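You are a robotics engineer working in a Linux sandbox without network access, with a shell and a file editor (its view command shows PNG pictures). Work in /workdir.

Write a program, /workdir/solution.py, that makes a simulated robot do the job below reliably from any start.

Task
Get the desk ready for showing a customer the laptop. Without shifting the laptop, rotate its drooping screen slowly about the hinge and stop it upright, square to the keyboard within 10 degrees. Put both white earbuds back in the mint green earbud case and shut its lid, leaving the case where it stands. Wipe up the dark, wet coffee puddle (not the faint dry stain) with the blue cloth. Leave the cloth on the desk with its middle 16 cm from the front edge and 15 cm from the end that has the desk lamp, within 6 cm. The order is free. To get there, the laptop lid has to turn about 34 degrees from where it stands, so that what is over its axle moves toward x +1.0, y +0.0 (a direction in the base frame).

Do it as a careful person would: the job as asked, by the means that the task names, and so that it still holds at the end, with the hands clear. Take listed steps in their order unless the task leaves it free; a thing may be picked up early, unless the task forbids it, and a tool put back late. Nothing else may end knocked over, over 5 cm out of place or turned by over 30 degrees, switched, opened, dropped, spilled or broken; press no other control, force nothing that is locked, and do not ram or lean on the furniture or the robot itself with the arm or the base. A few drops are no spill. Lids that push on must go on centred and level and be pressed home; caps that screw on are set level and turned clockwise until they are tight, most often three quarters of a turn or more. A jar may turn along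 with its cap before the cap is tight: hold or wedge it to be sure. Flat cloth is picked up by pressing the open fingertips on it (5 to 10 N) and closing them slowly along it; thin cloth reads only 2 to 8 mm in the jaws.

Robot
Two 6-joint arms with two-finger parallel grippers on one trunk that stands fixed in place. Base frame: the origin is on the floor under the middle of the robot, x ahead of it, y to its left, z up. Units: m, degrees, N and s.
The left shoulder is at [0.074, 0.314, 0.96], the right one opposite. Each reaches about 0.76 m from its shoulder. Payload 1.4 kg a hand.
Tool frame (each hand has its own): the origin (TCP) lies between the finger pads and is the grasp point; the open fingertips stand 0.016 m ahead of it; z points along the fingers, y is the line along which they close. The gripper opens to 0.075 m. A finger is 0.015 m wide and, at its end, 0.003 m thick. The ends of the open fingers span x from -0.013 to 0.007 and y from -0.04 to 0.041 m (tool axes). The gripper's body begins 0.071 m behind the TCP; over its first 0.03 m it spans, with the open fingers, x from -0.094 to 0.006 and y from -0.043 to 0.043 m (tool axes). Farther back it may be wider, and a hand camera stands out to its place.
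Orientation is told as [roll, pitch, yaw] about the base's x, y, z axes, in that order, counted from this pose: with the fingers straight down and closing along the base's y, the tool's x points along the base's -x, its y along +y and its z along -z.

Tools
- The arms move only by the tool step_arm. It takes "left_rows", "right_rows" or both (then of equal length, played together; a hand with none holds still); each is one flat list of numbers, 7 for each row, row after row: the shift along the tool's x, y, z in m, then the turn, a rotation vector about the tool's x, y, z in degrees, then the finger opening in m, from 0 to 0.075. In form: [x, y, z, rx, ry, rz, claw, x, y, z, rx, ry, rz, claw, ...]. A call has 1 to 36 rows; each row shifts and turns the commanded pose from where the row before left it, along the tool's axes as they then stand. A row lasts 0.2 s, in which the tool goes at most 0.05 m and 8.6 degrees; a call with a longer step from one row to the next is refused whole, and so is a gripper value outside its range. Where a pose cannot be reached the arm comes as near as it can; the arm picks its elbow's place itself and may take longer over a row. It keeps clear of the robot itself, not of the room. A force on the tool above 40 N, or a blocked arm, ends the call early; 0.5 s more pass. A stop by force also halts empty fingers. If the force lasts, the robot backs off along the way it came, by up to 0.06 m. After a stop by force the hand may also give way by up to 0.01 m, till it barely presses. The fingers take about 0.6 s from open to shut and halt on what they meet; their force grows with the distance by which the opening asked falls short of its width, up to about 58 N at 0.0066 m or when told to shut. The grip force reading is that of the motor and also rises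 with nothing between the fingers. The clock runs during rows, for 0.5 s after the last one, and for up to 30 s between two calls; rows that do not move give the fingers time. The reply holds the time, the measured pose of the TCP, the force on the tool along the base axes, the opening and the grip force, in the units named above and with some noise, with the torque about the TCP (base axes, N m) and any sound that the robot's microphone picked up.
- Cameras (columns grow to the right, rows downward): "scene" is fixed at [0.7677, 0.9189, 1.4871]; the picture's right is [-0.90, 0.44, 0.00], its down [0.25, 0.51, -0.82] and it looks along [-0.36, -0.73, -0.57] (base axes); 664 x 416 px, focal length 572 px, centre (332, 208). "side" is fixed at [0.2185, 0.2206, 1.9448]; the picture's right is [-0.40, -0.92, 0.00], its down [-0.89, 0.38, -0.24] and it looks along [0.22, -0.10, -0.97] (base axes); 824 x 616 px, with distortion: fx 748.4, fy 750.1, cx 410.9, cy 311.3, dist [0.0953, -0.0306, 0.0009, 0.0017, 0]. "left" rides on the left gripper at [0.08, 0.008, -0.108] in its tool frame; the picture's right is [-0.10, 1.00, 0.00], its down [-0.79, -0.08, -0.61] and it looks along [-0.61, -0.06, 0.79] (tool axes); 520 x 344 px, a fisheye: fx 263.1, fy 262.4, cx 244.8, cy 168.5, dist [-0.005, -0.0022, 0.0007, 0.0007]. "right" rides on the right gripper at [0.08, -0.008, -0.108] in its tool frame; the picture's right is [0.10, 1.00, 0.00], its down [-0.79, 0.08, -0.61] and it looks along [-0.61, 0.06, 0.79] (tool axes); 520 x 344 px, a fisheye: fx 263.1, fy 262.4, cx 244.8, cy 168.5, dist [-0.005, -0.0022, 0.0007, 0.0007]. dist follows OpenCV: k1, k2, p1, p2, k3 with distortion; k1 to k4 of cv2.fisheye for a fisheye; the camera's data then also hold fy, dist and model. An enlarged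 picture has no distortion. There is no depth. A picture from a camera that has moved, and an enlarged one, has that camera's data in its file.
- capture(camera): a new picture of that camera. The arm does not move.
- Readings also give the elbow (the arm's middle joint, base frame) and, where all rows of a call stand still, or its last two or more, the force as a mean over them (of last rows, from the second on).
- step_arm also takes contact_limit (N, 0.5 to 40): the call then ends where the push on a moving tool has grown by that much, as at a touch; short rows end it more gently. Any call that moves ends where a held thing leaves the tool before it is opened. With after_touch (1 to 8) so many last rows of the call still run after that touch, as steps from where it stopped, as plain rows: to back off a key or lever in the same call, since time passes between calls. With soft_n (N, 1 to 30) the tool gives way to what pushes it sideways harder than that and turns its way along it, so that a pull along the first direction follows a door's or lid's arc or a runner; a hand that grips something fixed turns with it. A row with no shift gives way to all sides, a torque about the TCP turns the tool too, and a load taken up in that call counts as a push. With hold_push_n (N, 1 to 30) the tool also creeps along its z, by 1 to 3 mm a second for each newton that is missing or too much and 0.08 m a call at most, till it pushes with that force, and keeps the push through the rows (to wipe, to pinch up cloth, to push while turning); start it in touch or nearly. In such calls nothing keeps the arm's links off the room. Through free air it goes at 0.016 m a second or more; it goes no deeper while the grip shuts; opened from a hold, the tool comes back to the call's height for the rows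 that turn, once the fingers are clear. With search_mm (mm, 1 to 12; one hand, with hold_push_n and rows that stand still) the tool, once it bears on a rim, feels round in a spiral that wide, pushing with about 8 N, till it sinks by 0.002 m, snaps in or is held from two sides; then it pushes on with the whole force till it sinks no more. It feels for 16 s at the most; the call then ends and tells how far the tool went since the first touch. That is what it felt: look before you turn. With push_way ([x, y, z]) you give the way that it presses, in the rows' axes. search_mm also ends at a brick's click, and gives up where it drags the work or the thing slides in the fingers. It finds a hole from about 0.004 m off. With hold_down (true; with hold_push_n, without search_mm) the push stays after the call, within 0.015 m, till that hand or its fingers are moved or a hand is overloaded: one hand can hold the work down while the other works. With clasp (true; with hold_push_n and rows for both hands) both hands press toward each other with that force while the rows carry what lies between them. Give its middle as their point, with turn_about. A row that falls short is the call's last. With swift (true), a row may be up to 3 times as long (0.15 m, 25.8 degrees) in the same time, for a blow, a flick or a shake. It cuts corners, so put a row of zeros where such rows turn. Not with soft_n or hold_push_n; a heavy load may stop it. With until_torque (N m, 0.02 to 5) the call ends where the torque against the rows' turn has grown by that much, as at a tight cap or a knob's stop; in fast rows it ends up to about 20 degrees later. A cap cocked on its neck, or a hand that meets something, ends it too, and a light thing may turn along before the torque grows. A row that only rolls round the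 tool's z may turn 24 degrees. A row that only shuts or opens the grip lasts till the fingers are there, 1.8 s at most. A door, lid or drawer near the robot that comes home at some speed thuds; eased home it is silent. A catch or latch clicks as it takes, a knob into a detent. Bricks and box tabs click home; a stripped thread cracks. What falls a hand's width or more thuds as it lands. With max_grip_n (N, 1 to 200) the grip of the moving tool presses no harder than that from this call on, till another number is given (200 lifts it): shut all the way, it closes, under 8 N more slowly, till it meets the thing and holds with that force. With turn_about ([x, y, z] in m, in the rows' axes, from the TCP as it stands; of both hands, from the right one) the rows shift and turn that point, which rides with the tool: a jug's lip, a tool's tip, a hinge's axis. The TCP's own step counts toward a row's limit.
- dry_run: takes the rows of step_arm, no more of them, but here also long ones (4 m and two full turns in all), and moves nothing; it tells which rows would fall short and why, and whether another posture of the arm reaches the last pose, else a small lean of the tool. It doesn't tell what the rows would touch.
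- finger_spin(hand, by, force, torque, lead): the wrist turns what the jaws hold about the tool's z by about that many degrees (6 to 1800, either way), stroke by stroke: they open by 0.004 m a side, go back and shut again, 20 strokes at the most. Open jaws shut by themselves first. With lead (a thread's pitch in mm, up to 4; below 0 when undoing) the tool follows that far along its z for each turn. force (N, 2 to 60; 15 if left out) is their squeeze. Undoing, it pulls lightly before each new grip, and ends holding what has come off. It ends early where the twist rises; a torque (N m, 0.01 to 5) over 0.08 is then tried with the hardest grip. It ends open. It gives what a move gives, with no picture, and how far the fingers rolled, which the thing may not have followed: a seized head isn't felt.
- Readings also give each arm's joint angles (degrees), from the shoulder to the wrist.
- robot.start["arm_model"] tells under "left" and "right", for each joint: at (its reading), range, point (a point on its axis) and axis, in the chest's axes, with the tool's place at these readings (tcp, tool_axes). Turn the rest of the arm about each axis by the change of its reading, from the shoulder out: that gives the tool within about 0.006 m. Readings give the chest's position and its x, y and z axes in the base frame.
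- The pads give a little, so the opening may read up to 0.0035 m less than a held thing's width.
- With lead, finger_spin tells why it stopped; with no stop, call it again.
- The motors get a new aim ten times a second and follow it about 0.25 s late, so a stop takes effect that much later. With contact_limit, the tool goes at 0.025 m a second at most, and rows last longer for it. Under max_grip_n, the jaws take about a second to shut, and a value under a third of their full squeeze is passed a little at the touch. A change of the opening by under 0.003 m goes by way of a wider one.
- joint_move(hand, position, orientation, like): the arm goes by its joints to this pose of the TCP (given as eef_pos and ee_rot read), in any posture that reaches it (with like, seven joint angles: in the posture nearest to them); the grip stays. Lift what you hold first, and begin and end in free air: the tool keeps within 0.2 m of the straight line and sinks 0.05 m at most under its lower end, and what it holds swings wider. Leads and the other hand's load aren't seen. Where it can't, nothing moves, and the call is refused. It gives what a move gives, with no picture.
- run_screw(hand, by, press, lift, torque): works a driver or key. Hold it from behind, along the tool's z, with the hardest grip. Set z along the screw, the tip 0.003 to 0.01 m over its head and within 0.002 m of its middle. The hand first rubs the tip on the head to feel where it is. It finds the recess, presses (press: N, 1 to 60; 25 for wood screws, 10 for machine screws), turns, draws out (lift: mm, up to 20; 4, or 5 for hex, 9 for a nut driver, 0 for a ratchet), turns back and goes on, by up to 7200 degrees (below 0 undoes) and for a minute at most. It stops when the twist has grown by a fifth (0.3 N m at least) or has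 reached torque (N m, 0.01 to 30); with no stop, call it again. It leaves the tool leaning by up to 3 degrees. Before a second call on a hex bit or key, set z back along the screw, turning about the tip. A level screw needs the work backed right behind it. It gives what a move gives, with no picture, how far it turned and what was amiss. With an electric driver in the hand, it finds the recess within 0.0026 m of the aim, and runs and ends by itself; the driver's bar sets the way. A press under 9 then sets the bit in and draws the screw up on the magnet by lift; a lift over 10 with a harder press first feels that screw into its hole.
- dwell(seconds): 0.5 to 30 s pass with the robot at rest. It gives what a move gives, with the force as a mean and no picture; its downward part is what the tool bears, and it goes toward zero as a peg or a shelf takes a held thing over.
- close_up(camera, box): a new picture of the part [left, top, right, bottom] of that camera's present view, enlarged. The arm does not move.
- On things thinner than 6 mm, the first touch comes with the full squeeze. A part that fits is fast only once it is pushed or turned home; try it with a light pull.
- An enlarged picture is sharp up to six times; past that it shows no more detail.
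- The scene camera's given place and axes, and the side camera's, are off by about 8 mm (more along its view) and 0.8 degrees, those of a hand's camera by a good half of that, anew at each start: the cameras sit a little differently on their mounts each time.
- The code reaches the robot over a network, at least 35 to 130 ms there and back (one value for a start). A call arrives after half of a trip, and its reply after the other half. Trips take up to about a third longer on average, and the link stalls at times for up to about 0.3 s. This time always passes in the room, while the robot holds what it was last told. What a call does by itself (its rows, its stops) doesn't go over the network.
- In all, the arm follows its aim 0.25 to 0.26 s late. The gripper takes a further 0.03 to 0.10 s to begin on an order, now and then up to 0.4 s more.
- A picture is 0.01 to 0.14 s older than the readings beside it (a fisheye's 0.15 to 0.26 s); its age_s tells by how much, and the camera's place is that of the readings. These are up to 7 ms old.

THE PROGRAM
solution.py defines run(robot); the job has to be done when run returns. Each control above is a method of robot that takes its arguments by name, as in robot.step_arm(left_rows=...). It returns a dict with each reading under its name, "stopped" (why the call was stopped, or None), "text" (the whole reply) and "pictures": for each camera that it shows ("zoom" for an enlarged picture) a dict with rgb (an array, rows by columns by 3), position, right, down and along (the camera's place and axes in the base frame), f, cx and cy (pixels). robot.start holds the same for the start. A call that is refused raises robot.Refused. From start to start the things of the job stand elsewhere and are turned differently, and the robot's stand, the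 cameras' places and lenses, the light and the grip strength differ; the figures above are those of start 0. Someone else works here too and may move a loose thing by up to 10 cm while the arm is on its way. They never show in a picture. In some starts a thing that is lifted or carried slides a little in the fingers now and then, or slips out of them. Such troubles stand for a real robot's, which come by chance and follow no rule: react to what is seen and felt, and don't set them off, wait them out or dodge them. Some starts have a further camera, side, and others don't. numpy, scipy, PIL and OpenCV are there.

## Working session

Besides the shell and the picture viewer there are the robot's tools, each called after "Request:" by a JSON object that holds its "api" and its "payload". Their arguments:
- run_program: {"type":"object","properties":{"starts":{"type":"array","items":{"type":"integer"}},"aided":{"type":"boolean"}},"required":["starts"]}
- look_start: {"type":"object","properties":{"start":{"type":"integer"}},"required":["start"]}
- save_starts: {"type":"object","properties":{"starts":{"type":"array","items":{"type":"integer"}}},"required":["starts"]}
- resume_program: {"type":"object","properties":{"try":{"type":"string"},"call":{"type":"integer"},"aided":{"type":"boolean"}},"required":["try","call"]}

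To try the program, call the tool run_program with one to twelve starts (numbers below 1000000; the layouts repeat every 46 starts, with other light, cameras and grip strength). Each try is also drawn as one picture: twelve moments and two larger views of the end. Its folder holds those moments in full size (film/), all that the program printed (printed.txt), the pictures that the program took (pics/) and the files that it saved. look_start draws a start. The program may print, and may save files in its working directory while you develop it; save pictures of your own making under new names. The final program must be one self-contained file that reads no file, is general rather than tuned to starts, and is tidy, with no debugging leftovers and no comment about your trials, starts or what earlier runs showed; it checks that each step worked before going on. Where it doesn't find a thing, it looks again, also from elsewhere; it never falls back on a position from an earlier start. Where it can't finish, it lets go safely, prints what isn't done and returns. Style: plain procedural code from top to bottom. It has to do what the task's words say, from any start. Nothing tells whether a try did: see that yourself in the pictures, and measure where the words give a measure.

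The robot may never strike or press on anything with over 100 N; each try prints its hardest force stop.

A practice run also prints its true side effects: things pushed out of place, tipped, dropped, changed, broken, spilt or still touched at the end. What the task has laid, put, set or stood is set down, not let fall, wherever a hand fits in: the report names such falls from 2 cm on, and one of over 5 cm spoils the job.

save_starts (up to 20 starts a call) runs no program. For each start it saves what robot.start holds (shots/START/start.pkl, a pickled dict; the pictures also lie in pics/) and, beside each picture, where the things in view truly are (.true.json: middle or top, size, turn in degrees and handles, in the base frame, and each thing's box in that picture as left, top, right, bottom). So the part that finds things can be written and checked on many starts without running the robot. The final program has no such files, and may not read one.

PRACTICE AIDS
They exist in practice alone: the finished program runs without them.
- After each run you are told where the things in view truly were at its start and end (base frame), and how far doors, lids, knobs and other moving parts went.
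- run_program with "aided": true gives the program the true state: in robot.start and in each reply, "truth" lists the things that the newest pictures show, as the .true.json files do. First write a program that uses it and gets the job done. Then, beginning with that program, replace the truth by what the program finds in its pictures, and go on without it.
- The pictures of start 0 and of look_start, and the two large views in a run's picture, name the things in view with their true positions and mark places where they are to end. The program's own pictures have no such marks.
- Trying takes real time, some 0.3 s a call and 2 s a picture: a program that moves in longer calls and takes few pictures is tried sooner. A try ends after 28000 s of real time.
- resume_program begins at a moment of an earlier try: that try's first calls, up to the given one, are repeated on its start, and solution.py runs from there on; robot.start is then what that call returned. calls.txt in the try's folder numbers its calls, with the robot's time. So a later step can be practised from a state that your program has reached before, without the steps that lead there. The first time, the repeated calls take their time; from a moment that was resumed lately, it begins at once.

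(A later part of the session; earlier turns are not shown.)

Request:
{"api": "run_program", "payload": {"starts": [92,135,119,132,199,108,121,128]}}

```text
start 92: the program ran to its end; ended at 593 s after 268 calls; force stops 0; side effects: none; picture: runs/029_start92/film.png
truly, at the start (base frame, m): laptop lid middle [0.555, 0.4, 0.844], turned to 55.9 degrees (shut 0.0, open 115.0); white earbud middle [0.412, -0.053, 0.755], turned -67.0 degrees; mint earbud case top [0.482, 0.02, 0.752], turned -97.0 degrees; white earbud middle [0.633, 0.035, 0.755], turned -179.0 degrees; mint earbud case lid middle [0.526, 0.015, 0.785], turned to 110.5 degrees (shut 0.0, open 125.0); folded blue wiping cloth middle [0.74, -0.035, 0.753], its own corners [[0.653, 0.029, 0.751], [0.653, 0.022, 0.753], [0.657, 0.024, 0.754], [0.661, 0.027, 0.756]], 27% lying open; desk front corner top [0.5, -0.1, 0.75], turned -90.0 degrees; laptop control key middle [0.502, 0.512, 0.765], slid to -0.0 (shut 0.0, open 0.001); laptop fn key middle [0.502, 0.495, 0.765], slid to -0.0 (shut 0.0, open 0.001); laptop sys key middle [0.502, 0.478, 0.765], slid to -0.0 (shut 0.0, open 0.001); laptop alt key middle [0.502, 0.462, 0.765], slid to -0.0 (shut 0.0, open 0.001); laptop shift key middle [0.519, 0.504, 0.765], slid to -0.0 (shut 0.0, open 0.001); laptop z key middle [0.519, 0.478, 0.765], slid to -0.0 (shut 0.0, open 0.001); laptop x key middle [0.519, 0.462, 0.765], slid to -0.0 (shut 0.0, open 0.001); laptop caps key middle [0.537, 0.508, 0.765], slid to -0.0 (shut 0.0, open 0.001); laptop a key middle [0.537, 0.486, 0.765], slid to -0.0 (shut 0.0, open 0.001)
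truly, at the end (base frame, m): laptop lid middle [0.611, 0.4, 0.859], turned to 92.9 degrees (shut 0.0, open 115.0); white earbud middle [0.474, 0.013, 0.758], turned -151.0 degrees; mint earbud case top [0.478, 0.017, 0.752], turned -98.0 degrees; white earbud middle [0.48, 0.029, 0.757], turned 144.0 degrees; mint earbud case lid middle [0.477, 0.017, 0.773], turned to -0.0 degrees (shut 0.0, open 125.0); folded blue wiping cloth middle [0.534, -0.225, 0.763], its own corners [[0.477, -0.2, 0.751], [0.492, -0.202, 0.752], [0.494, -0.197, 0.753], [0.498, -0.176, 0.751]], 16% lying open; desk front corner top [0.5, -0.1, 0.75], turned -90.0 degrees
truly, parts that move: laptop lid turns from 0 (shut) to 115 (open) degrees: 55.9 at the start, 55.9 to 92.9 on the way, 92.9 at the end; mint earbud case lid turns from 0 (shut) to 125 (open) degrees: 110.5 at the start, -0 to 111 on the way, -0 at the end; laptop control key slides from 0 (shut) to 1 (open) mm: -0 at the start, -0 to -0 on the way, -0 at the end; laptop fn key slides from 0 (shut) to 1 (open) mm: -0 at the start, -0 to -0 on the way, -0 at the end; laptop sys key slides from 0 (shut) to 1 (open) mm: -0 at the start, -0 to -0 on the way, -0 at the end; laptop alt key slides from 0 (shut) to 1 (open) mm: -0 at the start, -0 to -0 on the way, -0 at the end; laptop shift key slides from 0 (shut) to 1 (open) mm: -0 at the start, -0 to -0 on the way, -0 at the end; laptop z key slides from 0 (shut) to 1 (open) mm: -0 at the start, -0 to -0 on the way, -0 at the end

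start 135: the program ran to its end; ended at 555 s after 261 calls; force stops 0; side effects: none; picture: runs/029_start135/film.png
truly, at the start (base frame, m): laptop lid middle [0.555, 0.4, 0.844], turned to 55.9 degrees (shut 0.0, open 115.0); white earbud middle [0.552, -0.045, 0.755], turned 86.0 degrees; mint earbud case top [0.468, -0.076, 0.752], turned -167.0 degrees; white earbud middle [0.597, 0.003, 0.755], turned 105.0 degrees; mint earbud case lid middle [0.478, -0.12, 0.785], turned to 110.5 degrees (shut 0.0, open 125.0); folded blue wiping cloth middle [0.74, -0.035, 0.753], its own corners [[0.653, 0.029, 0.751], [0.653, 0.022, 0.753], [0.657, 0.024, 0.754], [0.661, 0.027, 0.756]], 27% lying open; desk front corner top [0.5, -0.1, 0.75], turned -90.0 degrees; laptop control key middle [0.502, 0.512, 0.765], slid to -0.0 (shut 0.0, open 0.001); laptop fn key middle [0.502, 0.495, 0.765], slid to -0.0 (shut 0.0, open 0.001); laptop sys key middle [0.502, 0.478, 0.765], slid to -0.0 (shut 0.0, open 0.001); laptop alt key middle [0.502, 0.462, 0.765], slid to -0.0 (shut 0.0, open 0.001); laptop shift key middle [0.519, 0.504, 0.765], slid to -0.0 (shut 0.0, open 0.001); laptop z key middle [0.519, 0.478, 0.765], slid to -0.0 (shut 0.0, open 0.001); mint earbud case middle [0.467, -0.072, 0.757], turned -167.0 degrees; laptop x key middle [0.519, 0.462, 0.765], slid to -0.0 (shut 0.0, open 0.001); laptop caps key middle [0.537, 0.508, 0.765], slid to -0.0 (shut 0.0, open 0.001)
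truly, at the end (base frame, m): laptop lid middle [0.608, 0.4, 0.859], turned to 90.6 degrees (shut 0.0, open 115.0); white earbud middle [0.452, -0.078, 0.758], turned 22.0 degrees; mint earbud case top [0.466, -0.071, 0.752], turned -167.0 degrees; white earbud middle [0.476, -0.073, 0.758], turned 16.0 degrees; mint earbud case lid middle [0.466, -0.069, 0.773], turned to -0.0 degrees (shut 0.0, open 125.0); folded blue wiping cloth middle [0.508, -0.215, 0.766], its own corners [[0.471, -0.206, 0.754], [0.482, -0.215, 0.757], [0.493, -0.225, 0.751], [0.497, -0.217, 0.751]], 14% lying open; desk front corner top [0.5, -0.1, 0.75], turned -90.0 degrees; laptop control key middle [0.502, 0.512, 0.765], slid to -0.0 (shut 0.0, open 0.001); laptop fn key middle [0.502, 0.495, 0.765], slid to -0.0 (shut 0.0, open 0.001)
truly, parts that move: laptop lid turns from 0 (shut) to 115 (open) degrees: 55.9 at the start, 55.9 to 90.6 on the way, 90.6 at the end; mint earbud case lid turns from 0 (shut) to 125 (open) degrees: 110.5 at the start, -0 to 110.6 on the way, -0 at the end; laptop control key slides from 0 (shut) to 1 (open) mm: -0 at the start, -0 to -0 on the way, -0 at the end; laptop fn key slides from 0 (shut) to 1 (open) mm: -0 at the start, -0 to -0 on the way, -0 at the end; laptop sys key slides from 0 (shut) to 1 (open) mm: -0 at the start, -0 to -0 on the way, -0 at the end; laptop alt key slides from 0 (shut) to 1 (open) mm: -0 at the start, -0 to -0 on the way, -0 at the end; laptop shift key slides from 0 (shut) to 1 (open) mm: -0 at the start, -0 to -0 on the way, -0 at the end; laptop z key slides from 0 (shut) to 1 (open) mm: -0 at the start, -0 to -0 on the way, -0 at the end

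start 119: the program ran to its end; ended at 556 s after 233 calls; force stops 0; side effects: none; picture: runs/029_start119/film.png
truly, at the start (base frame, m): laptop lid middle [0.555, 0.45, 0.844], turned to 55.9 degrees (shut 0.0, open 115.0); white earbud middle [0.438, 0.034, 0.755], turned 134.0 degrees; mint earbud case top [0.536, 0.012, 0.752], turned 168.0 degrees; white earbud middle [0.596, 0.162, 0.755], turned 151.0 degrees; mint earbud case lid middle [0.527, -0.032, 0.785], turned to 110.5 degrees (shut 0.0, open 125.0); folded blue wiping cloth middle [0.74, 0.015, 0.753], its own corners [[0.653, 0.079, 0.751], [0.653, 0.072, 0.753], [0.657, 0.074, 0.754], [0.661, 0.077, 0.756]], 27% lying open; desk front corner top [0.5, -0.05, 0.75], turned -90.0 degrees; laptop control key middle [0.502, 0.562, 0.765], slid to -0.0 (shut 0.0, open 0.001); laptop fn key middle [0.502, 0.545, 0.765], slid to -0.0 (shut 0.0, open 0.001); laptop sys key middle [0.502, 0.528, 0.765], slid to -0.0 (shut 0.0, open 0.001); laptop alt key middle [0.502, 0.512, 0.765], slid to -0.0 (shut 0.0, open 0.001); laptop shift key middle [0.519, 0.554, 0.765], slid to -0.0 (shut 0.0, open 0.001); laptop z key middle [0.519, 0.528, 0.765], slid to -0.0 (shut 0.0, open 0.001); laptop x key middle [0.519, 0.512, 0.765], slid to -0.0 (shut 0.0, open 0.001); laptop space key middle [0.502, 0.462, 0.765], slid to -0.0 (shut 0.0, open 0.001); laptop c key middle [0.519, 0.496, 0.765], slid to -0.0 (shut 0.0, open 0.001)
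truly, at the end (base frame, m): laptop lid middle [0.606, 0.45, 0.859], turned to 89.8 degrees (shut 0.0, open 115.0); white earbud middle [0.527, 0.014, 0.758], turned 7.0 degrees; mint earbud case top [0.534, 0.015, 0.752], turned 169.0 degrees; white earbud middle [0.547, 0.01, 0.757], turned 80.0 degrees; mint earbud case lid middle [0.534, 0.016, 0.773], turned to -0.0 degrees (shut 0.0, open 125.0); folded blue wiping cloth middle [0.493, -0.148, 0.772], its own corners [[0.475, -0.06, 0.751], [0.477, -0.063, 0.752], [0.474, -0.06, 0.753], [0.483, -0.063, 0.752]], 12% lying open; desk front corner top [0.5, -0.05, 0.75], turned -90.0 degrees; laptop control key middle [0.502, 0.562, 0.765], slid to -0.0 (shut 0.0, open 0.001); laptop fn key middle [0.502, 0.545, 0.765], slid to -0.0 (shut 0.0, open 0.001); laptop sys key middle [0.502, 0.528, 0.765], slid to -0.0 (shut 0.0, open 0.001); laptop alt key middle [0.502, 0.512, 0.765], slid to -0.0 (shut 0.0, open 0.001); laptop space key middle [0.502, 0.462, 0.765], slid to -0.0 (shut 0.0, open 0.001); laptop shift key middle [0.519, 0.554, 0.765], slid to -0.0 (shut 0.0, open 0.001); laptop z key middle [0.519, 0.528, 0.765], slid to -0.0 (shut 0.0, open 0.001); laptop x key middle [0.52, 0.512, 0.765], slid to -0.0 (shut 0.0, open 0.001); laptop c key middle [0.52, 0.496, 0.765], slid to -0.0 (shut 0.0, open 0.001)
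truly, parts that move: laptop lid turns from 0 (shut) to 115 (open) degrees: 55.9 at the start, 55.9 to 89.8 on the way, 89.8 at the end; mint earbud case lid turns from 0 (shut) to 125 (open) degrees: 110.5 at the start, -0 to 110.9 on the way, -0 at the end; laptop control key slides from 0 (shut) to 1 (open) mm: -0 at the start, -0 to -0 on the way, -0 at the end; laptop fn key slides from 0 (shut) to 1 (open) mm: -0 at the start, -0 to -0 on the way, -0 at the end; laptop sys key slides from 0 (shut) to 1 (open) mm: -0 at the start, -0 to -0 on the way, -0 at the end; laptop alt key slides from 0 (shut) to 1 (open) mm: -0 at the start, -0 to -0 on the way, -0 at the end; laptop shift key slides from 0 (shut) to 1 (open) mm: -0 at the start, -0 to -0 on the way, -0 at the end; laptop z key slides from 0 (shut) to 1 (open) mm: -0 at the start, -0 to -0 on the way, -0 at the end

start 132: the program ran to its end; ended at 619 s after 247 calls; force stops 0; side effects: none; picture: runs/029_start132/film.png
truly, at the start (base frame, m): laptop lid middle [0.505, 0.4, 0.844], turned to 55.9 degrees (shut 0.0, open 115.0); white earbud middle [0.449, 0.04, 0.755], turned 66.0 degrees; mint earbud case top [0.38, 0.024, 0.752], turned 88.0 degrees; white earbud middle [0.52, 0.138, 0.755], turned -148.0 degrees; mint earbud case lid middle [0.335, 0.025, 0.785], turned to 110.5 degrees (shut 0.0, open 125.0); folded blue wiping cloth middle [0.69, -0.035, 0.753], its own corners [[0.603, 0.029, 0.751], [0.603, 0.022, 0.753], [0.607, 0.024, 0.754], [0.611, 0.027, 0.756]], 27% lying open; desk front corner top [0.45, -0.1, 0.75], turned -90.0 degrees; laptop control key middle [0.452, 0.512, 0.765], slid to -0.0 (shut 0.0, open 0.001); laptop fn key middle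 [0.452, 0.495, 0.765], slid to -0.0 (shut 0.0, open 0.001); laptop sys key middle [0.452, 0.478, 0.765], slid to -0.0 (shut 0.0, open 0.001); laptop shift key middle [0.469, 0.504, 0.765], slid to -0.0 (shut 0.0, open 0.001); laptop alt key middle [0.452, 0.462, 0.765], slid to -0.0 (shut 0.0, open 0.001); laptop z key middle [0.469, 0.478, 0.765], slid to -0.0 (shut 0.0, open 0.001); laptop caps key middle [0.487, 0.508, 0.765], slid to -0.0 (shut 0.0, open 0.001); laptop x key middle [0.469, 0.462, 0.765], slid to -0.0 (shut 0.0, open 0.001); laptop a key middle [0.487, 0.486, 0.765], slid to -0.0 (shut 0.0, open 0.001)
truly, at the end (base frame, m): laptop lid middle [0.559, 0.4, 0.859], turned to 91.3 degrees (shut 0.0, open 115.0); white earbud middle [0.38, 0.02, 0.758], turned -33.0 degrees; mint earbud case top [0.385, 0.022, 0.752], turned 91.0 degrees; white earbud middle [0.39, 0.014, 0.758], turned 154.0 degrees; mint earbud case lid middle [0.387, 0.022, 0.773], turned to -0.0 degrees (shut 0.0, open 125.0); folded blue wiping cloth middle [0.473, -0.218, 0.763], its own corners [[0.45, -0.138, 0.753], [0.412, -0.166, 0.764], [0.379, -0.218, 0.751], [0.382, -0.204, 0.752]], 17% lying open; desk front corner top [0.45, -0.1, 0.75], turned -90.0 degrees; laptop control key middle [0.452, 0.512, 0.765], slid to -0.0 (shut 0.0, open 0.001); laptop fn key middle [0.452, 0.495, 0.765], slid to -0.0 (shut 0.0, open 0.001); laptop sys key middle [0.452, 0.478, 0.765], slid to -0.0 (shut 0.0, open 0.001); laptop alt key middle [0.452, 0.462, 0.765], slid to -0.0 (shut 0.0, open 0.001); laptop shift key middle [0.469, 0.504, 0.765], slid to -0.0 (shut 0.0, open 0.001); laptop z key middle [0.469, 0.478, 0.765], slid to -0.0 (shut 0.0, open 0.001); laptop x key middle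 [0.47, 0.462, 0.765], slid to -0.0 (shut 0.0, open 0.001); laptop space key middle [0.452, 0.412, 0.765], slid to -0.0 (shut 0.0, open 0.001); laptop c key middle [0.47, 0.446, 0.765], slid to -0.0 (shut 0.0, open 0.001)
truly, parts that move: laptop lid turns from 0 (shut) to 115 (open) degrees: 55.9 at the start, 55.9 to 91.3 on the way, 91.3 at the end; mint earbud case lid turns from 0 (shut) to 125 (open) degrees: 110.5 at the start, 0 to 111 on the way, -0 at the end; laptop control key slides from 0 (shut) to 1 (open) mm: -0 at the start, -0 to -0 on the way, -0 at the end; laptop fn key slides from 0 (shut) to 1 (open) mm: -0 at the start, -0 to -0 on the way, -0 at the end; laptop sys key slides from 0 (shut) to 1 (open) mm: -0 at the start, -0 to -0 on the way, -0 at the end; laptop shift key slides from 0 (shut) to 1 (open) mm: -0 at the start, -0 to -0 on the way, -0 at the end; laptop alt key slides from 0 (shut) to 1 (open) mm: -0 at the start, -0 to -0 on the way, -0 at the end; laptop z key slides from 0 (shut) to 1 (open) mm: -0 at the start, -0 to -0 on the way, -0 at the end

start 199: the program ran to its end; ended at 447 s after 215 calls; force stops 0; side effects: none; picture: runs/029_start199/film.png
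truly, at the start (base frame, m): laptop lid middle [0.569, -0.074, 0.844], turned to 55.9 degrees (shut 0.0, open 115.0); white earbud middle [0.229, -0.286, 0.755], turned 116.0 degrees; mint earbud case top [0.284, -0.417, 0.752], turned 131.0 degrees; white earbud middle [0.423, -0.32, 0.755], turned -21.0 degrees; mint earbud case lid middle [0.25, -0.446, 0.785], turned to 110.5 degrees (shut 0.0, open 125.0); folded blue wiping cloth middle [0.392, -0.513, 0.753], its own corners [[0.376, -0.406, 0.751], [0.371, -0.411, 0.753], [0.375, -0.413, 0.754], [0.38, -0.413, 0.756]], 27% lying open; desk front corner top [0.177, -0.389, 0.75], turned -135.0 degrees; marker pen middle [0.506, -0.308, 0.759], turned -129.0 degrees; earbud case ring middle [0.32, -0.392, 0.752], turned to -0.0 degrees (shut 0.0, open 100.0); laptop delete key middle [0.512, -0.177, 0.765], slid to -0.0 (shut 0.0, open 0.001); mint earbud case middle [0.287, -0.415, 0.757], turned 131.0 degrees; laptop backslash key middle [0.492, -0.151, 0.765], slid to -0.0 (shut 0.0, open 0.001); laptop backspace key middle [0.507, -0.16, 0.765], slid to -0.0 (shut 0.0, open 0.001); laptop function twelve key middle [0.524, -0.165, 0.765], slid to -0.0 (shut 0.0, open 0.001); laptop enter key middle [0.483, -0.135, 0.765], slid to -0.0 (shut 0.0, open 0.001); laptop right arrow key middle [0.45, -0.113, 0.765], slid to -0.0 (shut 0.0, open 0.001)
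truly, at the end (base frame, m): laptop lid middle [0.603, -0.108, 0.859], turned to 87.2 degrees (shut 0.0, open 115.0); white earbud middle [0.275, -0.415, 0.758], turned 9.0 degrees; mint earbud case top [0.286, -0.415, 0.752], turned 131.0 degrees; mint earbud case lid middle [0.287, -0.414, 0.773], turned to -0.0 degrees (shut 0.0, open 125.0); folded blue wiping cloth middle [0.11, -0.51, 0.764], its own corners [[0.163, -0.454, 0.751], [0.155, -0.447, 0.752], [0.155, -0.447, 0.754], [0.16, -0.456, 0.755]], 13% lying open; desk front corner top [0.177, -0.389, 0.75], turned -135.0 degrees; kitchen scale tare button middle [0.165, -0.659, 0.769], slid to -0.0 (shut 0.0, open 0.002)
truly, parts that move: laptop lid turns from 0 (shut) to 115 (open) degrees: 55.9 at the start, 55.9 to 87.2 on the way, 87.2 at the end; mint earbud case lid turns from 0 (shut) to 125 (open) degrees: 110.5 at the start, -0 to 110.8 on the way, -0 at the end; earbud case ring turns from 0 (shut) to 100 (open) degrees: -0 at the start, -0 to 1.2 on the way, -0 at the end; laptop delete key slides from 0 (shut) to 1 (open) mm: -0 at the start, -0 to -0 on the way, -0 at the end; laptop backslash key slides from 0 (shut) to 1 (open) mm: -0 at the start, -0 to -0 on the way, -0 at the end; laptop backspace key slides from 0 (shut) to 1 (open) mm: -0 at the start, -0 to -0 on the way, -0 at the end; laptop function twelve key slides from 0 (shut) to 1 (open) mm: -0 at the start, -0 to -0 on the way, -0 at the end; laptop enter key slides from 0 (shut) to 1 (open) mm: -0 at the start, -0 to -0 on the way, -0 at the end

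start 108: the program ran to its end; ended at 472 s after 224 calls; force stops 0; side effects: none; picture: runs/029_start108/film.png
truly, at the start (base frame, m): laptop lid middle [0.505, 0.4, 0.844], turned to 55.9 degrees (shut 0.0, open 115.0); white earbud middle [0.333, -0.032, 0.755], turned 47.0 degrees; mint earbud case top [0.397, -0.121, 0.752], turned 82.0 degrees; white earbud middle [0.455, 0.046, 0.755], turned -97.0 degrees; mint earbud case lid middle [0.353, -0.115, 0.785], turned to 110.5 degrees (shut 0.0, open 125.0); folded blue wiping cloth middle [0.69, -0.035, 0.753], its own corners [[0.603, 0.029, 0.751], [0.603, 0.022, 0.753], [0.607, 0.024, 0.754], [0.611, 0.027, 0.756]], 27% lying open; desk front corner top [0.45, -0.1, 0.75], turned -90.0 degrees; laptop control key middle [0.452, 0.512, 0.765], slid to -0.0 (shut 0.0, open 0.001); laptop fn key middle [0.452, 0.495, 0.765], slid to -0.0 (shut 0.0, open 0.001); laptop sys key middle [0.452, 0.478, 0.765], slid to -0.0 (shut 0.0, open 0.001); laptop shift key middle [0.469, 0.504, 0.765], slid to -0.0 (shut 0.0, open 0.001); laptop alt key middle [0.452, 0.462, 0.765], slid to -0.0 (shut 0.0, open 0.001); earbud case ring middle [0.44, -0.131, 0.752], turned to -0.0 degrees (shut 0.0, open 100.0); laptop z key middle [0.469, 0.478, 0.765], slid to -0.0 (shut 0.0, open 0.001); mint earbud case middle [0.401, -0.122, 0.757], turned 82.0 degrees; laptop caps key middle [0.487, 0.508, 0.765], slid to -0.0 (shut 0.0, open 0.001)
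truly, at the end (base frame, m): laptop lid middle [0.56, 0.4, 0.859], turned to 91.7 degrees (shut 0.0, open 115.0); white earbud middle [0.413, -0.119, 0.758], turned 42.0 degrees; mint earbud case top [0.406, -0.124, 0.752], turned 80.0 degrees; white earbud middle [0.4, -0.127, 0.758], turned -151.0 degrees; mint earbud case lid middle [0.407, -0.125, 0.773], turned to -0.0 degrees (shut 0.0, open 125.0); folded blue wiping cloth middle [0.448, -0.215, 0.764], its own corners [[0.377, -0.236, 0.751], [0.38, -0.236, 0.756], [0.378, -0.211, 0.751], [0.387, -0.186, 0.751]], 13% lying open; desk front corner top [0.45, -0.1, 0.75], turned -90.0 degrees; laptop control key middle [0.452, 0.512, 0.765], slid to -0.0 (shut 0.0, open 0.001); laptop fn key middle [0.452, 0.495, 0.765], slid to -0.0 (shut 0.0, open 0.001); laptop sys key middle [0.452, 0.478, 0.765], slid to -0.0 (shut 0.0, open 0.001); laptop alt key middle [0.452, 0.462, 0.765], slid to -0.0 (shut 0.0, open 0.001); laptop shift key middle [0.469, 0.504, 0.765], slid to -0.0 (shut 0.0, open 0.001); laptop z key middle [0.469, 0.478, 0.765], slid to -0.0 (shut 0.0, open 0.001); laptop x key middle [0.47, 0.462, 0.765], slid to -0.0 (shut 0.0, open 0.001); laptop space key middle [0.452, 0.412, 0.765], slid to -0.0 (shut 0.0, open 0.001); laptop c key middle [0.47, 0.446, 0.765], slid to -0.0 (shut 0.0, open 0.001)
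truly, parts that move: laptop lid turns from 0 (shut) to 115 (open) degrees: 55.9 at the start, 55.9 to 91.7 on the way, 91.7 at the end; mint earbud case lid turns from 0 (shut) to 125 (open) degrees: 110.5 at the start, -0 to 110.7 on the way, -0 at the end; laptop control key slides from 0 (shut) to 1 (open) mm: -0 at the start, -0 to -0 on the way, -0 at the end; laptop fn key slides from 0 (shut) to 1 (open) mm: -0 at the start, -0 to -0 on the way, -0 at the end; laptop sys key slides from 0 (shut) to 1 (open) mm: -0 at the start, -0 to -0 on the way, -0 at the end; laptop shift key slides from 0 (shut) to 1 (open) mm: -0 at the start, -0 to -0 on the way, -0 at the end; laptop alt key slides from 0 (shut) to 1 (open) mm: -0 at the start, -0 to -0 on the way, -0 at the end; earbud case ring turns from 0 (shut) to 100 (open) degrees: -0 at the start, -0 to 1.7 on the way, -0 at the end

start 121: the program ran to its end; ended at 459 s after 207 calls; force stops 0; side effects: none; picture: runs/029_start121/film.png
truly, at the start (base frame, m): laptop lid middle [0.505, 0.3, 0.844], turned to 55.9 degrees (shut 0.0, open 115.0); white earbud middle [0.4, -0.187, 0.755], turned -25.0 degrees; mint earbud case top [0.524, -0.164, 0.752], turned 38.0 degrees; white earbud middle [0.48, 0.016, 0.755], turned 89.0 degrees; mint earbud case lid middle [0.497, -0.129, 0.785], turned to 110.5 degrees (shut 0.0, open 125.0); folded blue wiping cloth middle [0.69, -0.135, 0.753], its own corners [[0.603, -0.071, 0.751], [0.603, -0.078, 0.753], [0.607, -0.076, 0.754], [0.611, -0.073, 0.756]], 27% lying open; desk front corner top [0.45, -0.2, 0.75], turned -90.0 degrees; laptop space key middle [0.452, 0.312, 0.765], slid to -0.0 (shut 0.0, open 0.001); laptop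 second alt key middle [0.452, 0.263, 0.765], slid to -0.0 (shut 0.0, open 0.001); laptop menu key middle [0.452, 0.246, 0.765], slid to -0.0 (shut 0.0, open 0.001); laptop left arrow key middle [0.448, 0.227, 0.765], slid to -0.0 (shut 0.0, open 0.001); laptop alt key middle [0.452, 0.362, 0.765], slid to -0.0 (shut 0.0, open 0.001); laptop middle [0.464, 0.3, 0.758], turned -90.0 degrees; laptop n key middle [0.469, 0.297, 0.765], slid to -0.0 (shut 0.0, open 0.001); laptop b key middle [0.469, 0.313, 0.765], slid to -0.0 (shut 0.0, open 0.001); laptop m key middle [0.469, 0.28, 0.765], slid to -0.0 (shut 0.0, open 0.001)
truly, at the end (base frame, m): laptop lid middle [0.559, 0.3, 0.859], turned to 91.6 degrees (shut 0.0, open 115.0); white earbud middle [0.535, -0.162, 0.758], turned -1.0 degrees; mint earbud case top [0.53, -0.165, 0.752], turned 34.0 degrees; white earbud middle [0.522, -0.17, 0.758], turned -161.0 degrees; mint earbud case lid middle [0.531, -0.166, 0.773], turned to -0.0 degrees (shut 0.0, open 125.0); folded blue wiping cloth middle [0.487, -0.317, 0.763], its own corners [[0.417, -0.316, 0.751], [0.417, -0.317, 0.752], [0.424, -0.304, 0.751], [0.431, -0.297, 0.751]], 12% lying open; desk front corner top [0.45, -0.2, 0.75], turned -90.0 degrees; laptop control key middle [0.452, 0.412, 0.765], slid to -0.0 (shut 0.0, open 0.001); laptop fn key middle [0.452, 0.395, 0.765], slid to -0.0 (shut 0.0, open 0.001); laptop sys key middle [0.452, 0.378, 0.765], slid to -0.0 (shut 0.0, open 0.001); laptop shift key middle [0.469, 0.404, 0.765], slid to -0.0 (shut 0.0, open 0.001); laptop alt key middle [0.452, 0.362, 0.765], slid to -0.0 (shut 0.0, open 0.001)
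truly, parts that move: laptop lid turns from 0 (shut) to 115 (open) degrees: 55.9 at the start, 55.9 to 91.6 on the way, 91.6 at the end; mint earbud case lid turns from 0 (shut) to 125 (open) degrees: 110.5 at the start, -0 to 110.9 on the way, -0 at the end; laptop space key slides from 0 (shut) to 1 (open) mm: -0 at the start, -0 to -0 on the way, -0 at the end; laptop second alt key slides from 0 (shut) to 1 (open) mm: -0 at the start, -0 to -0 on the way, -0 at the end; laptop menu key slides from 0 (shut) to 1 (open) mm: -0 at the start, -0 to -0 on the way, -0 at the end; laptop left arrow key slides from 0 (shut) to 1 (open) mm: -0 at the start, -0 to -0 on the way, -0 at the end; laptop alt key slides from 0 (shut) to 1 (open) mm: -0 at the start, -0 to -0 on the way, -0 at the end; laptop n key slides from 0 (shut) to 1 (open) mm: -0 at the start, -0 to -0 on the way, -0 at the end

start 128: the program ran to its end; ended at 524 s after 229 calls; force stops 0; side effects: none; picture: runs/029_start128/film.png
truly, at the start (base frame, m): laptop lid middle [0.505, 0.45, 0.844], turned to 55.9 degrees (shut 0.0, open 115.0); white earbud middle [0.406, 0.098, 0.755], turned -108.0 degrees; mint earbud case top [0.477, 0.01, 0.752], turned -57.0 degrees; white earbud middle [0.568, 0.189, 0.755], turned -176.0 degrees; mint earbud case lid middle [0.515, 0.034, 0.785], turned to 110.5 degrees (shut 0.0, open 125.0); folded blue wiping cloth middle [0.69, 0.015, 0.753], its own corners [[0.603, 0.079, 0.751], [0.603, 0.072, 0.753], [0.607, 0.074, 0.754], [0.611, 0.077, 0.756]], 27% lying open; desk front corner top [0.45, -0.05, 0.75], turned -90.0 degrees; laptop control key middle [0.452, 0.562, 0.765], slid to -0.0 (shut 0.0, open 0.001); laptop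 fn key middle [0.452, 0.545, 0.765], slid to -0.0 (shut 0.0, open 0.001); laptop sys key middle [0.452, 0.528, 0.765], slid to -0.0 (shut 0.0, open 0.001); laptop alt key middle [0.452, 0.512, 0.765], slid to -0.0 (shut 0.0, open 0.001); laptop shift key middle [0.469, 0.554, 0.765], slid to -0.0 (shut 0.0, open 0.001); laptop z key middle [0.469, 0.528, 0.765], slid to -0.0 (shut 0.0, open 0.001); laptop x key middle [0.469, 0.512, 0.765], slid to -0.0 (shut 0.0, open 0.001); laptop caps key middle [0.487, 0.558, 0.765], slid to -0.0 (shut 0.0, open 0.001); kitchen scale tare button middle [0.633, -0.249, 0.769], slid to -0.0 (shut 0.0, open 0.002)
truly, at the end (base frame, m): laptop lid middle [0.559, 0.45, 0.859], turned to 91.6 degrees (shut 0.0, open 115.0); white earbud middle [0.475, 0.006, 0.758], turned 126.0 degrees; mint earbud case top [0.473, 0.011, 0.752], turned -56.0 degrees; white earbud middle [0.471, 0.022, 0.758], turned 107.0 degrees; mint earbud case lid middle [0.471, 0.01, 0.773], turned to -0.0 degrees (shut 0.0, open 125.0); folded blue wiping cloth middle [0.468, -0.154, 0.772], its own corners [[0.434, -0.069, 0.751], [0.436, -0.066, 0.756], [0.437, -0.066, 0.757], [0.448, -0.071, 0.751]], 13% lying open; desk front corner top [0.45, -0.05, 0.75], turned -90.0 degrees; laptop control key middle [0.452, 0.562, 0.765], slid to -0.0 (shut 0.0, open 0.001); laptop fn key middle [0.452, 0.545, 0.765], slid to -0.0 (shut 0.0, open 0.001); laptop sys key middle [0.452, 0.528, 0.765], slid to -0.0 (shut 0.0, open 0.001); laptop alt key middle [0.452, 0.512, 0.765], slid to -0.0 (shut 0.0, open 0.001); laptop space key middle [0.452, 0.462, 0.765], slid to -0.0 (shut 0.0, open 0.001); laptop b key middle [0.47, 0.463, 0.765], slid to -0.0 (shut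 0.0, open 0.001); laptop middle [0.464, 0.45, 0.758], turned -90.0 degrees; laptop second alt key middle [0.452, 0.413, 0.765], slid to -0.0 (shut 0.0, open 0.001); laptop n key middle [0.47, 0.447, 0.765], slid to -0.0 (shut 0.0, open 0.001)
truly, parts that move: laptop lid turns from 0 (shut) to 115 (open) degrees: 55.9 at the start, 55.9 to 91.6 on the way, 91.6 at the end; mint earbud case lid turns from 0 (shut) to 125 (open) degrees: 110.5 at the start, -0 to 111.1 on the way, -0 at the end; laptop control key slides from 0 (shut) to 1 (open) mm: -0 at the start, -0 to -0 on the way, -0 at the end; laptop fn key slides from 0 (shut) to 1 (open) mm: -0 at the start, -0 to -0 on the way, -0 at the end; laptop sys key slides from 0 (shut) to 1 (open) mm: -0 at the start, -0 to -0 on the way, -0 at the end; laptop alt key slides from 0 (shut) to 1 (open) mm: -0 at the start, -0 to -0 on the way, -0 at the end; laptop shift key slides from 0 (shut) to 1 (open) mm: -0 at the start, -0 to -0 on the way, -0 at the end; laptop z key slides from 0 (shut) to 1 (open) mm: -0 at the start, -0 to -0 on the way, -0 at the end
```

```bash
cd /workdir; ls runs | tail -30; wc -l src/*
```

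```text
026_start61
026_start73
026_start88
026_start99
027_start107
027_start145
027_start46
027_start49
027_start51
027_start64
027_start71
027_start89
028_start104
028_start110
028_start112
028_start117
028_start125
028_start126
028_start134
028_start153
028_start191
028_start97
029_start108
029_start119
029_start121
029_start128
029_start132
029_start135
029_start199
029_start92
   86 src/10_head.py
  152 src/20_arm.py
  200 src/30_move.py
  137 src/40_sight.py
  446 src/50_find.py
  144 src/60_laptop.py
  300 src/70_buds.py
  259 src/80_cloth.py
   29 src/90_run.py
 1753 total
```

```bash
cd /workdir; for d in runs/029_*; do echo "=== $d"; cat $d/printed.txt | head -20; grep -i -E "TROUBLE|FAULT|hand_over|not done" $d/log.txt | head -20; done
```

```text
=== runs/029_start108
76 #14 TROUBLE in pick_bud see_bud : no earbud lies where one was seen
121 #20 hand_over right az -44 tilt 15 lean -0 [363.4  24.4 830.9]
121 #20 TROUBLE in  pack_bud : injected relay
289 #42 TROUBLE in  pinch_cloth : the cloth is no longer where it was
=== runs/029_start119
109 #15 TROUBLE in  pack_bud : injected
=== runs/029_start121
78 #14 TROUBLE in pick_bud see_bud : no earbud lies where one was seen
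132 #20 hand_over right az 129 tilt 15 lean 0 [372.9 -44.1 830.5]
132 #20 TROUBLE in  pack_bud : injected relay
=== runs/029_start128
103 #15 hand_over left az -133 tilt 15 lean -0 [380.2   6.  830.9]
103 #15 TROUBLE in  pack_bud : injected relay
321 #41 TROUBLE in  pinch_cloth : the cloth is no longer where it was
=== runs/029_start132
88 #13 TROUBLE in pick_bud see_bud : no earbud lies where one was seen
146 #20 hand_over left az -141 tilt 15 lean 0 [370.6 -84.4 830.3]
146 #20 TROUBLE in  pack_bud : injected relay
488 #52 TROUBLE in pinch_cloth send : what the left hand held slipped out
=== runs/029_start135
81 #13 TROUBLE in pick_bud see_bud : no earbud lies where one was seen
139 #19 hand_over right az -37 tilt 15 lean 0 [423.3  40.5 831.2]
139 #19 TROUBLE in  pack_bud : injected relay
=== runs/029_start199
99 #14 TROUBLE in pick_bud see_bud : no earbud lies where one was seen
141 #20 TROUBLE in  pack_bud : injected
=== runs/029_start92
92 #14 TROUBLE in pick_bud see_bud : no earbud lies where one was seen
140 #20 TROUBLE in  pack_bud : injected
328 #41 TROUBLE in  pinch_cloth : the cloth is no longer where it was
```

```bash
cd /workdir; cd dev; python3 ends.py 029 300; cat ends.py
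```

```text
from off import *
# ends.py RUNPREFIX : last two pictures (case, puddle place) of each try
ims=[]
for d in sorted(glob.glob(f'/workdir/runs/{sys.argv[1]}_start*')):
    for f in sorted(glob.glob(d+'/rec*.pkl'))[-2:]:
        v,_=rec(f);ims.append(label(v['rgb'].copy(),d.split('start')[-1]))
sheet(ims,4,w=int(sys.argv[2]) if len(sys.argv)>2 else 380)
```

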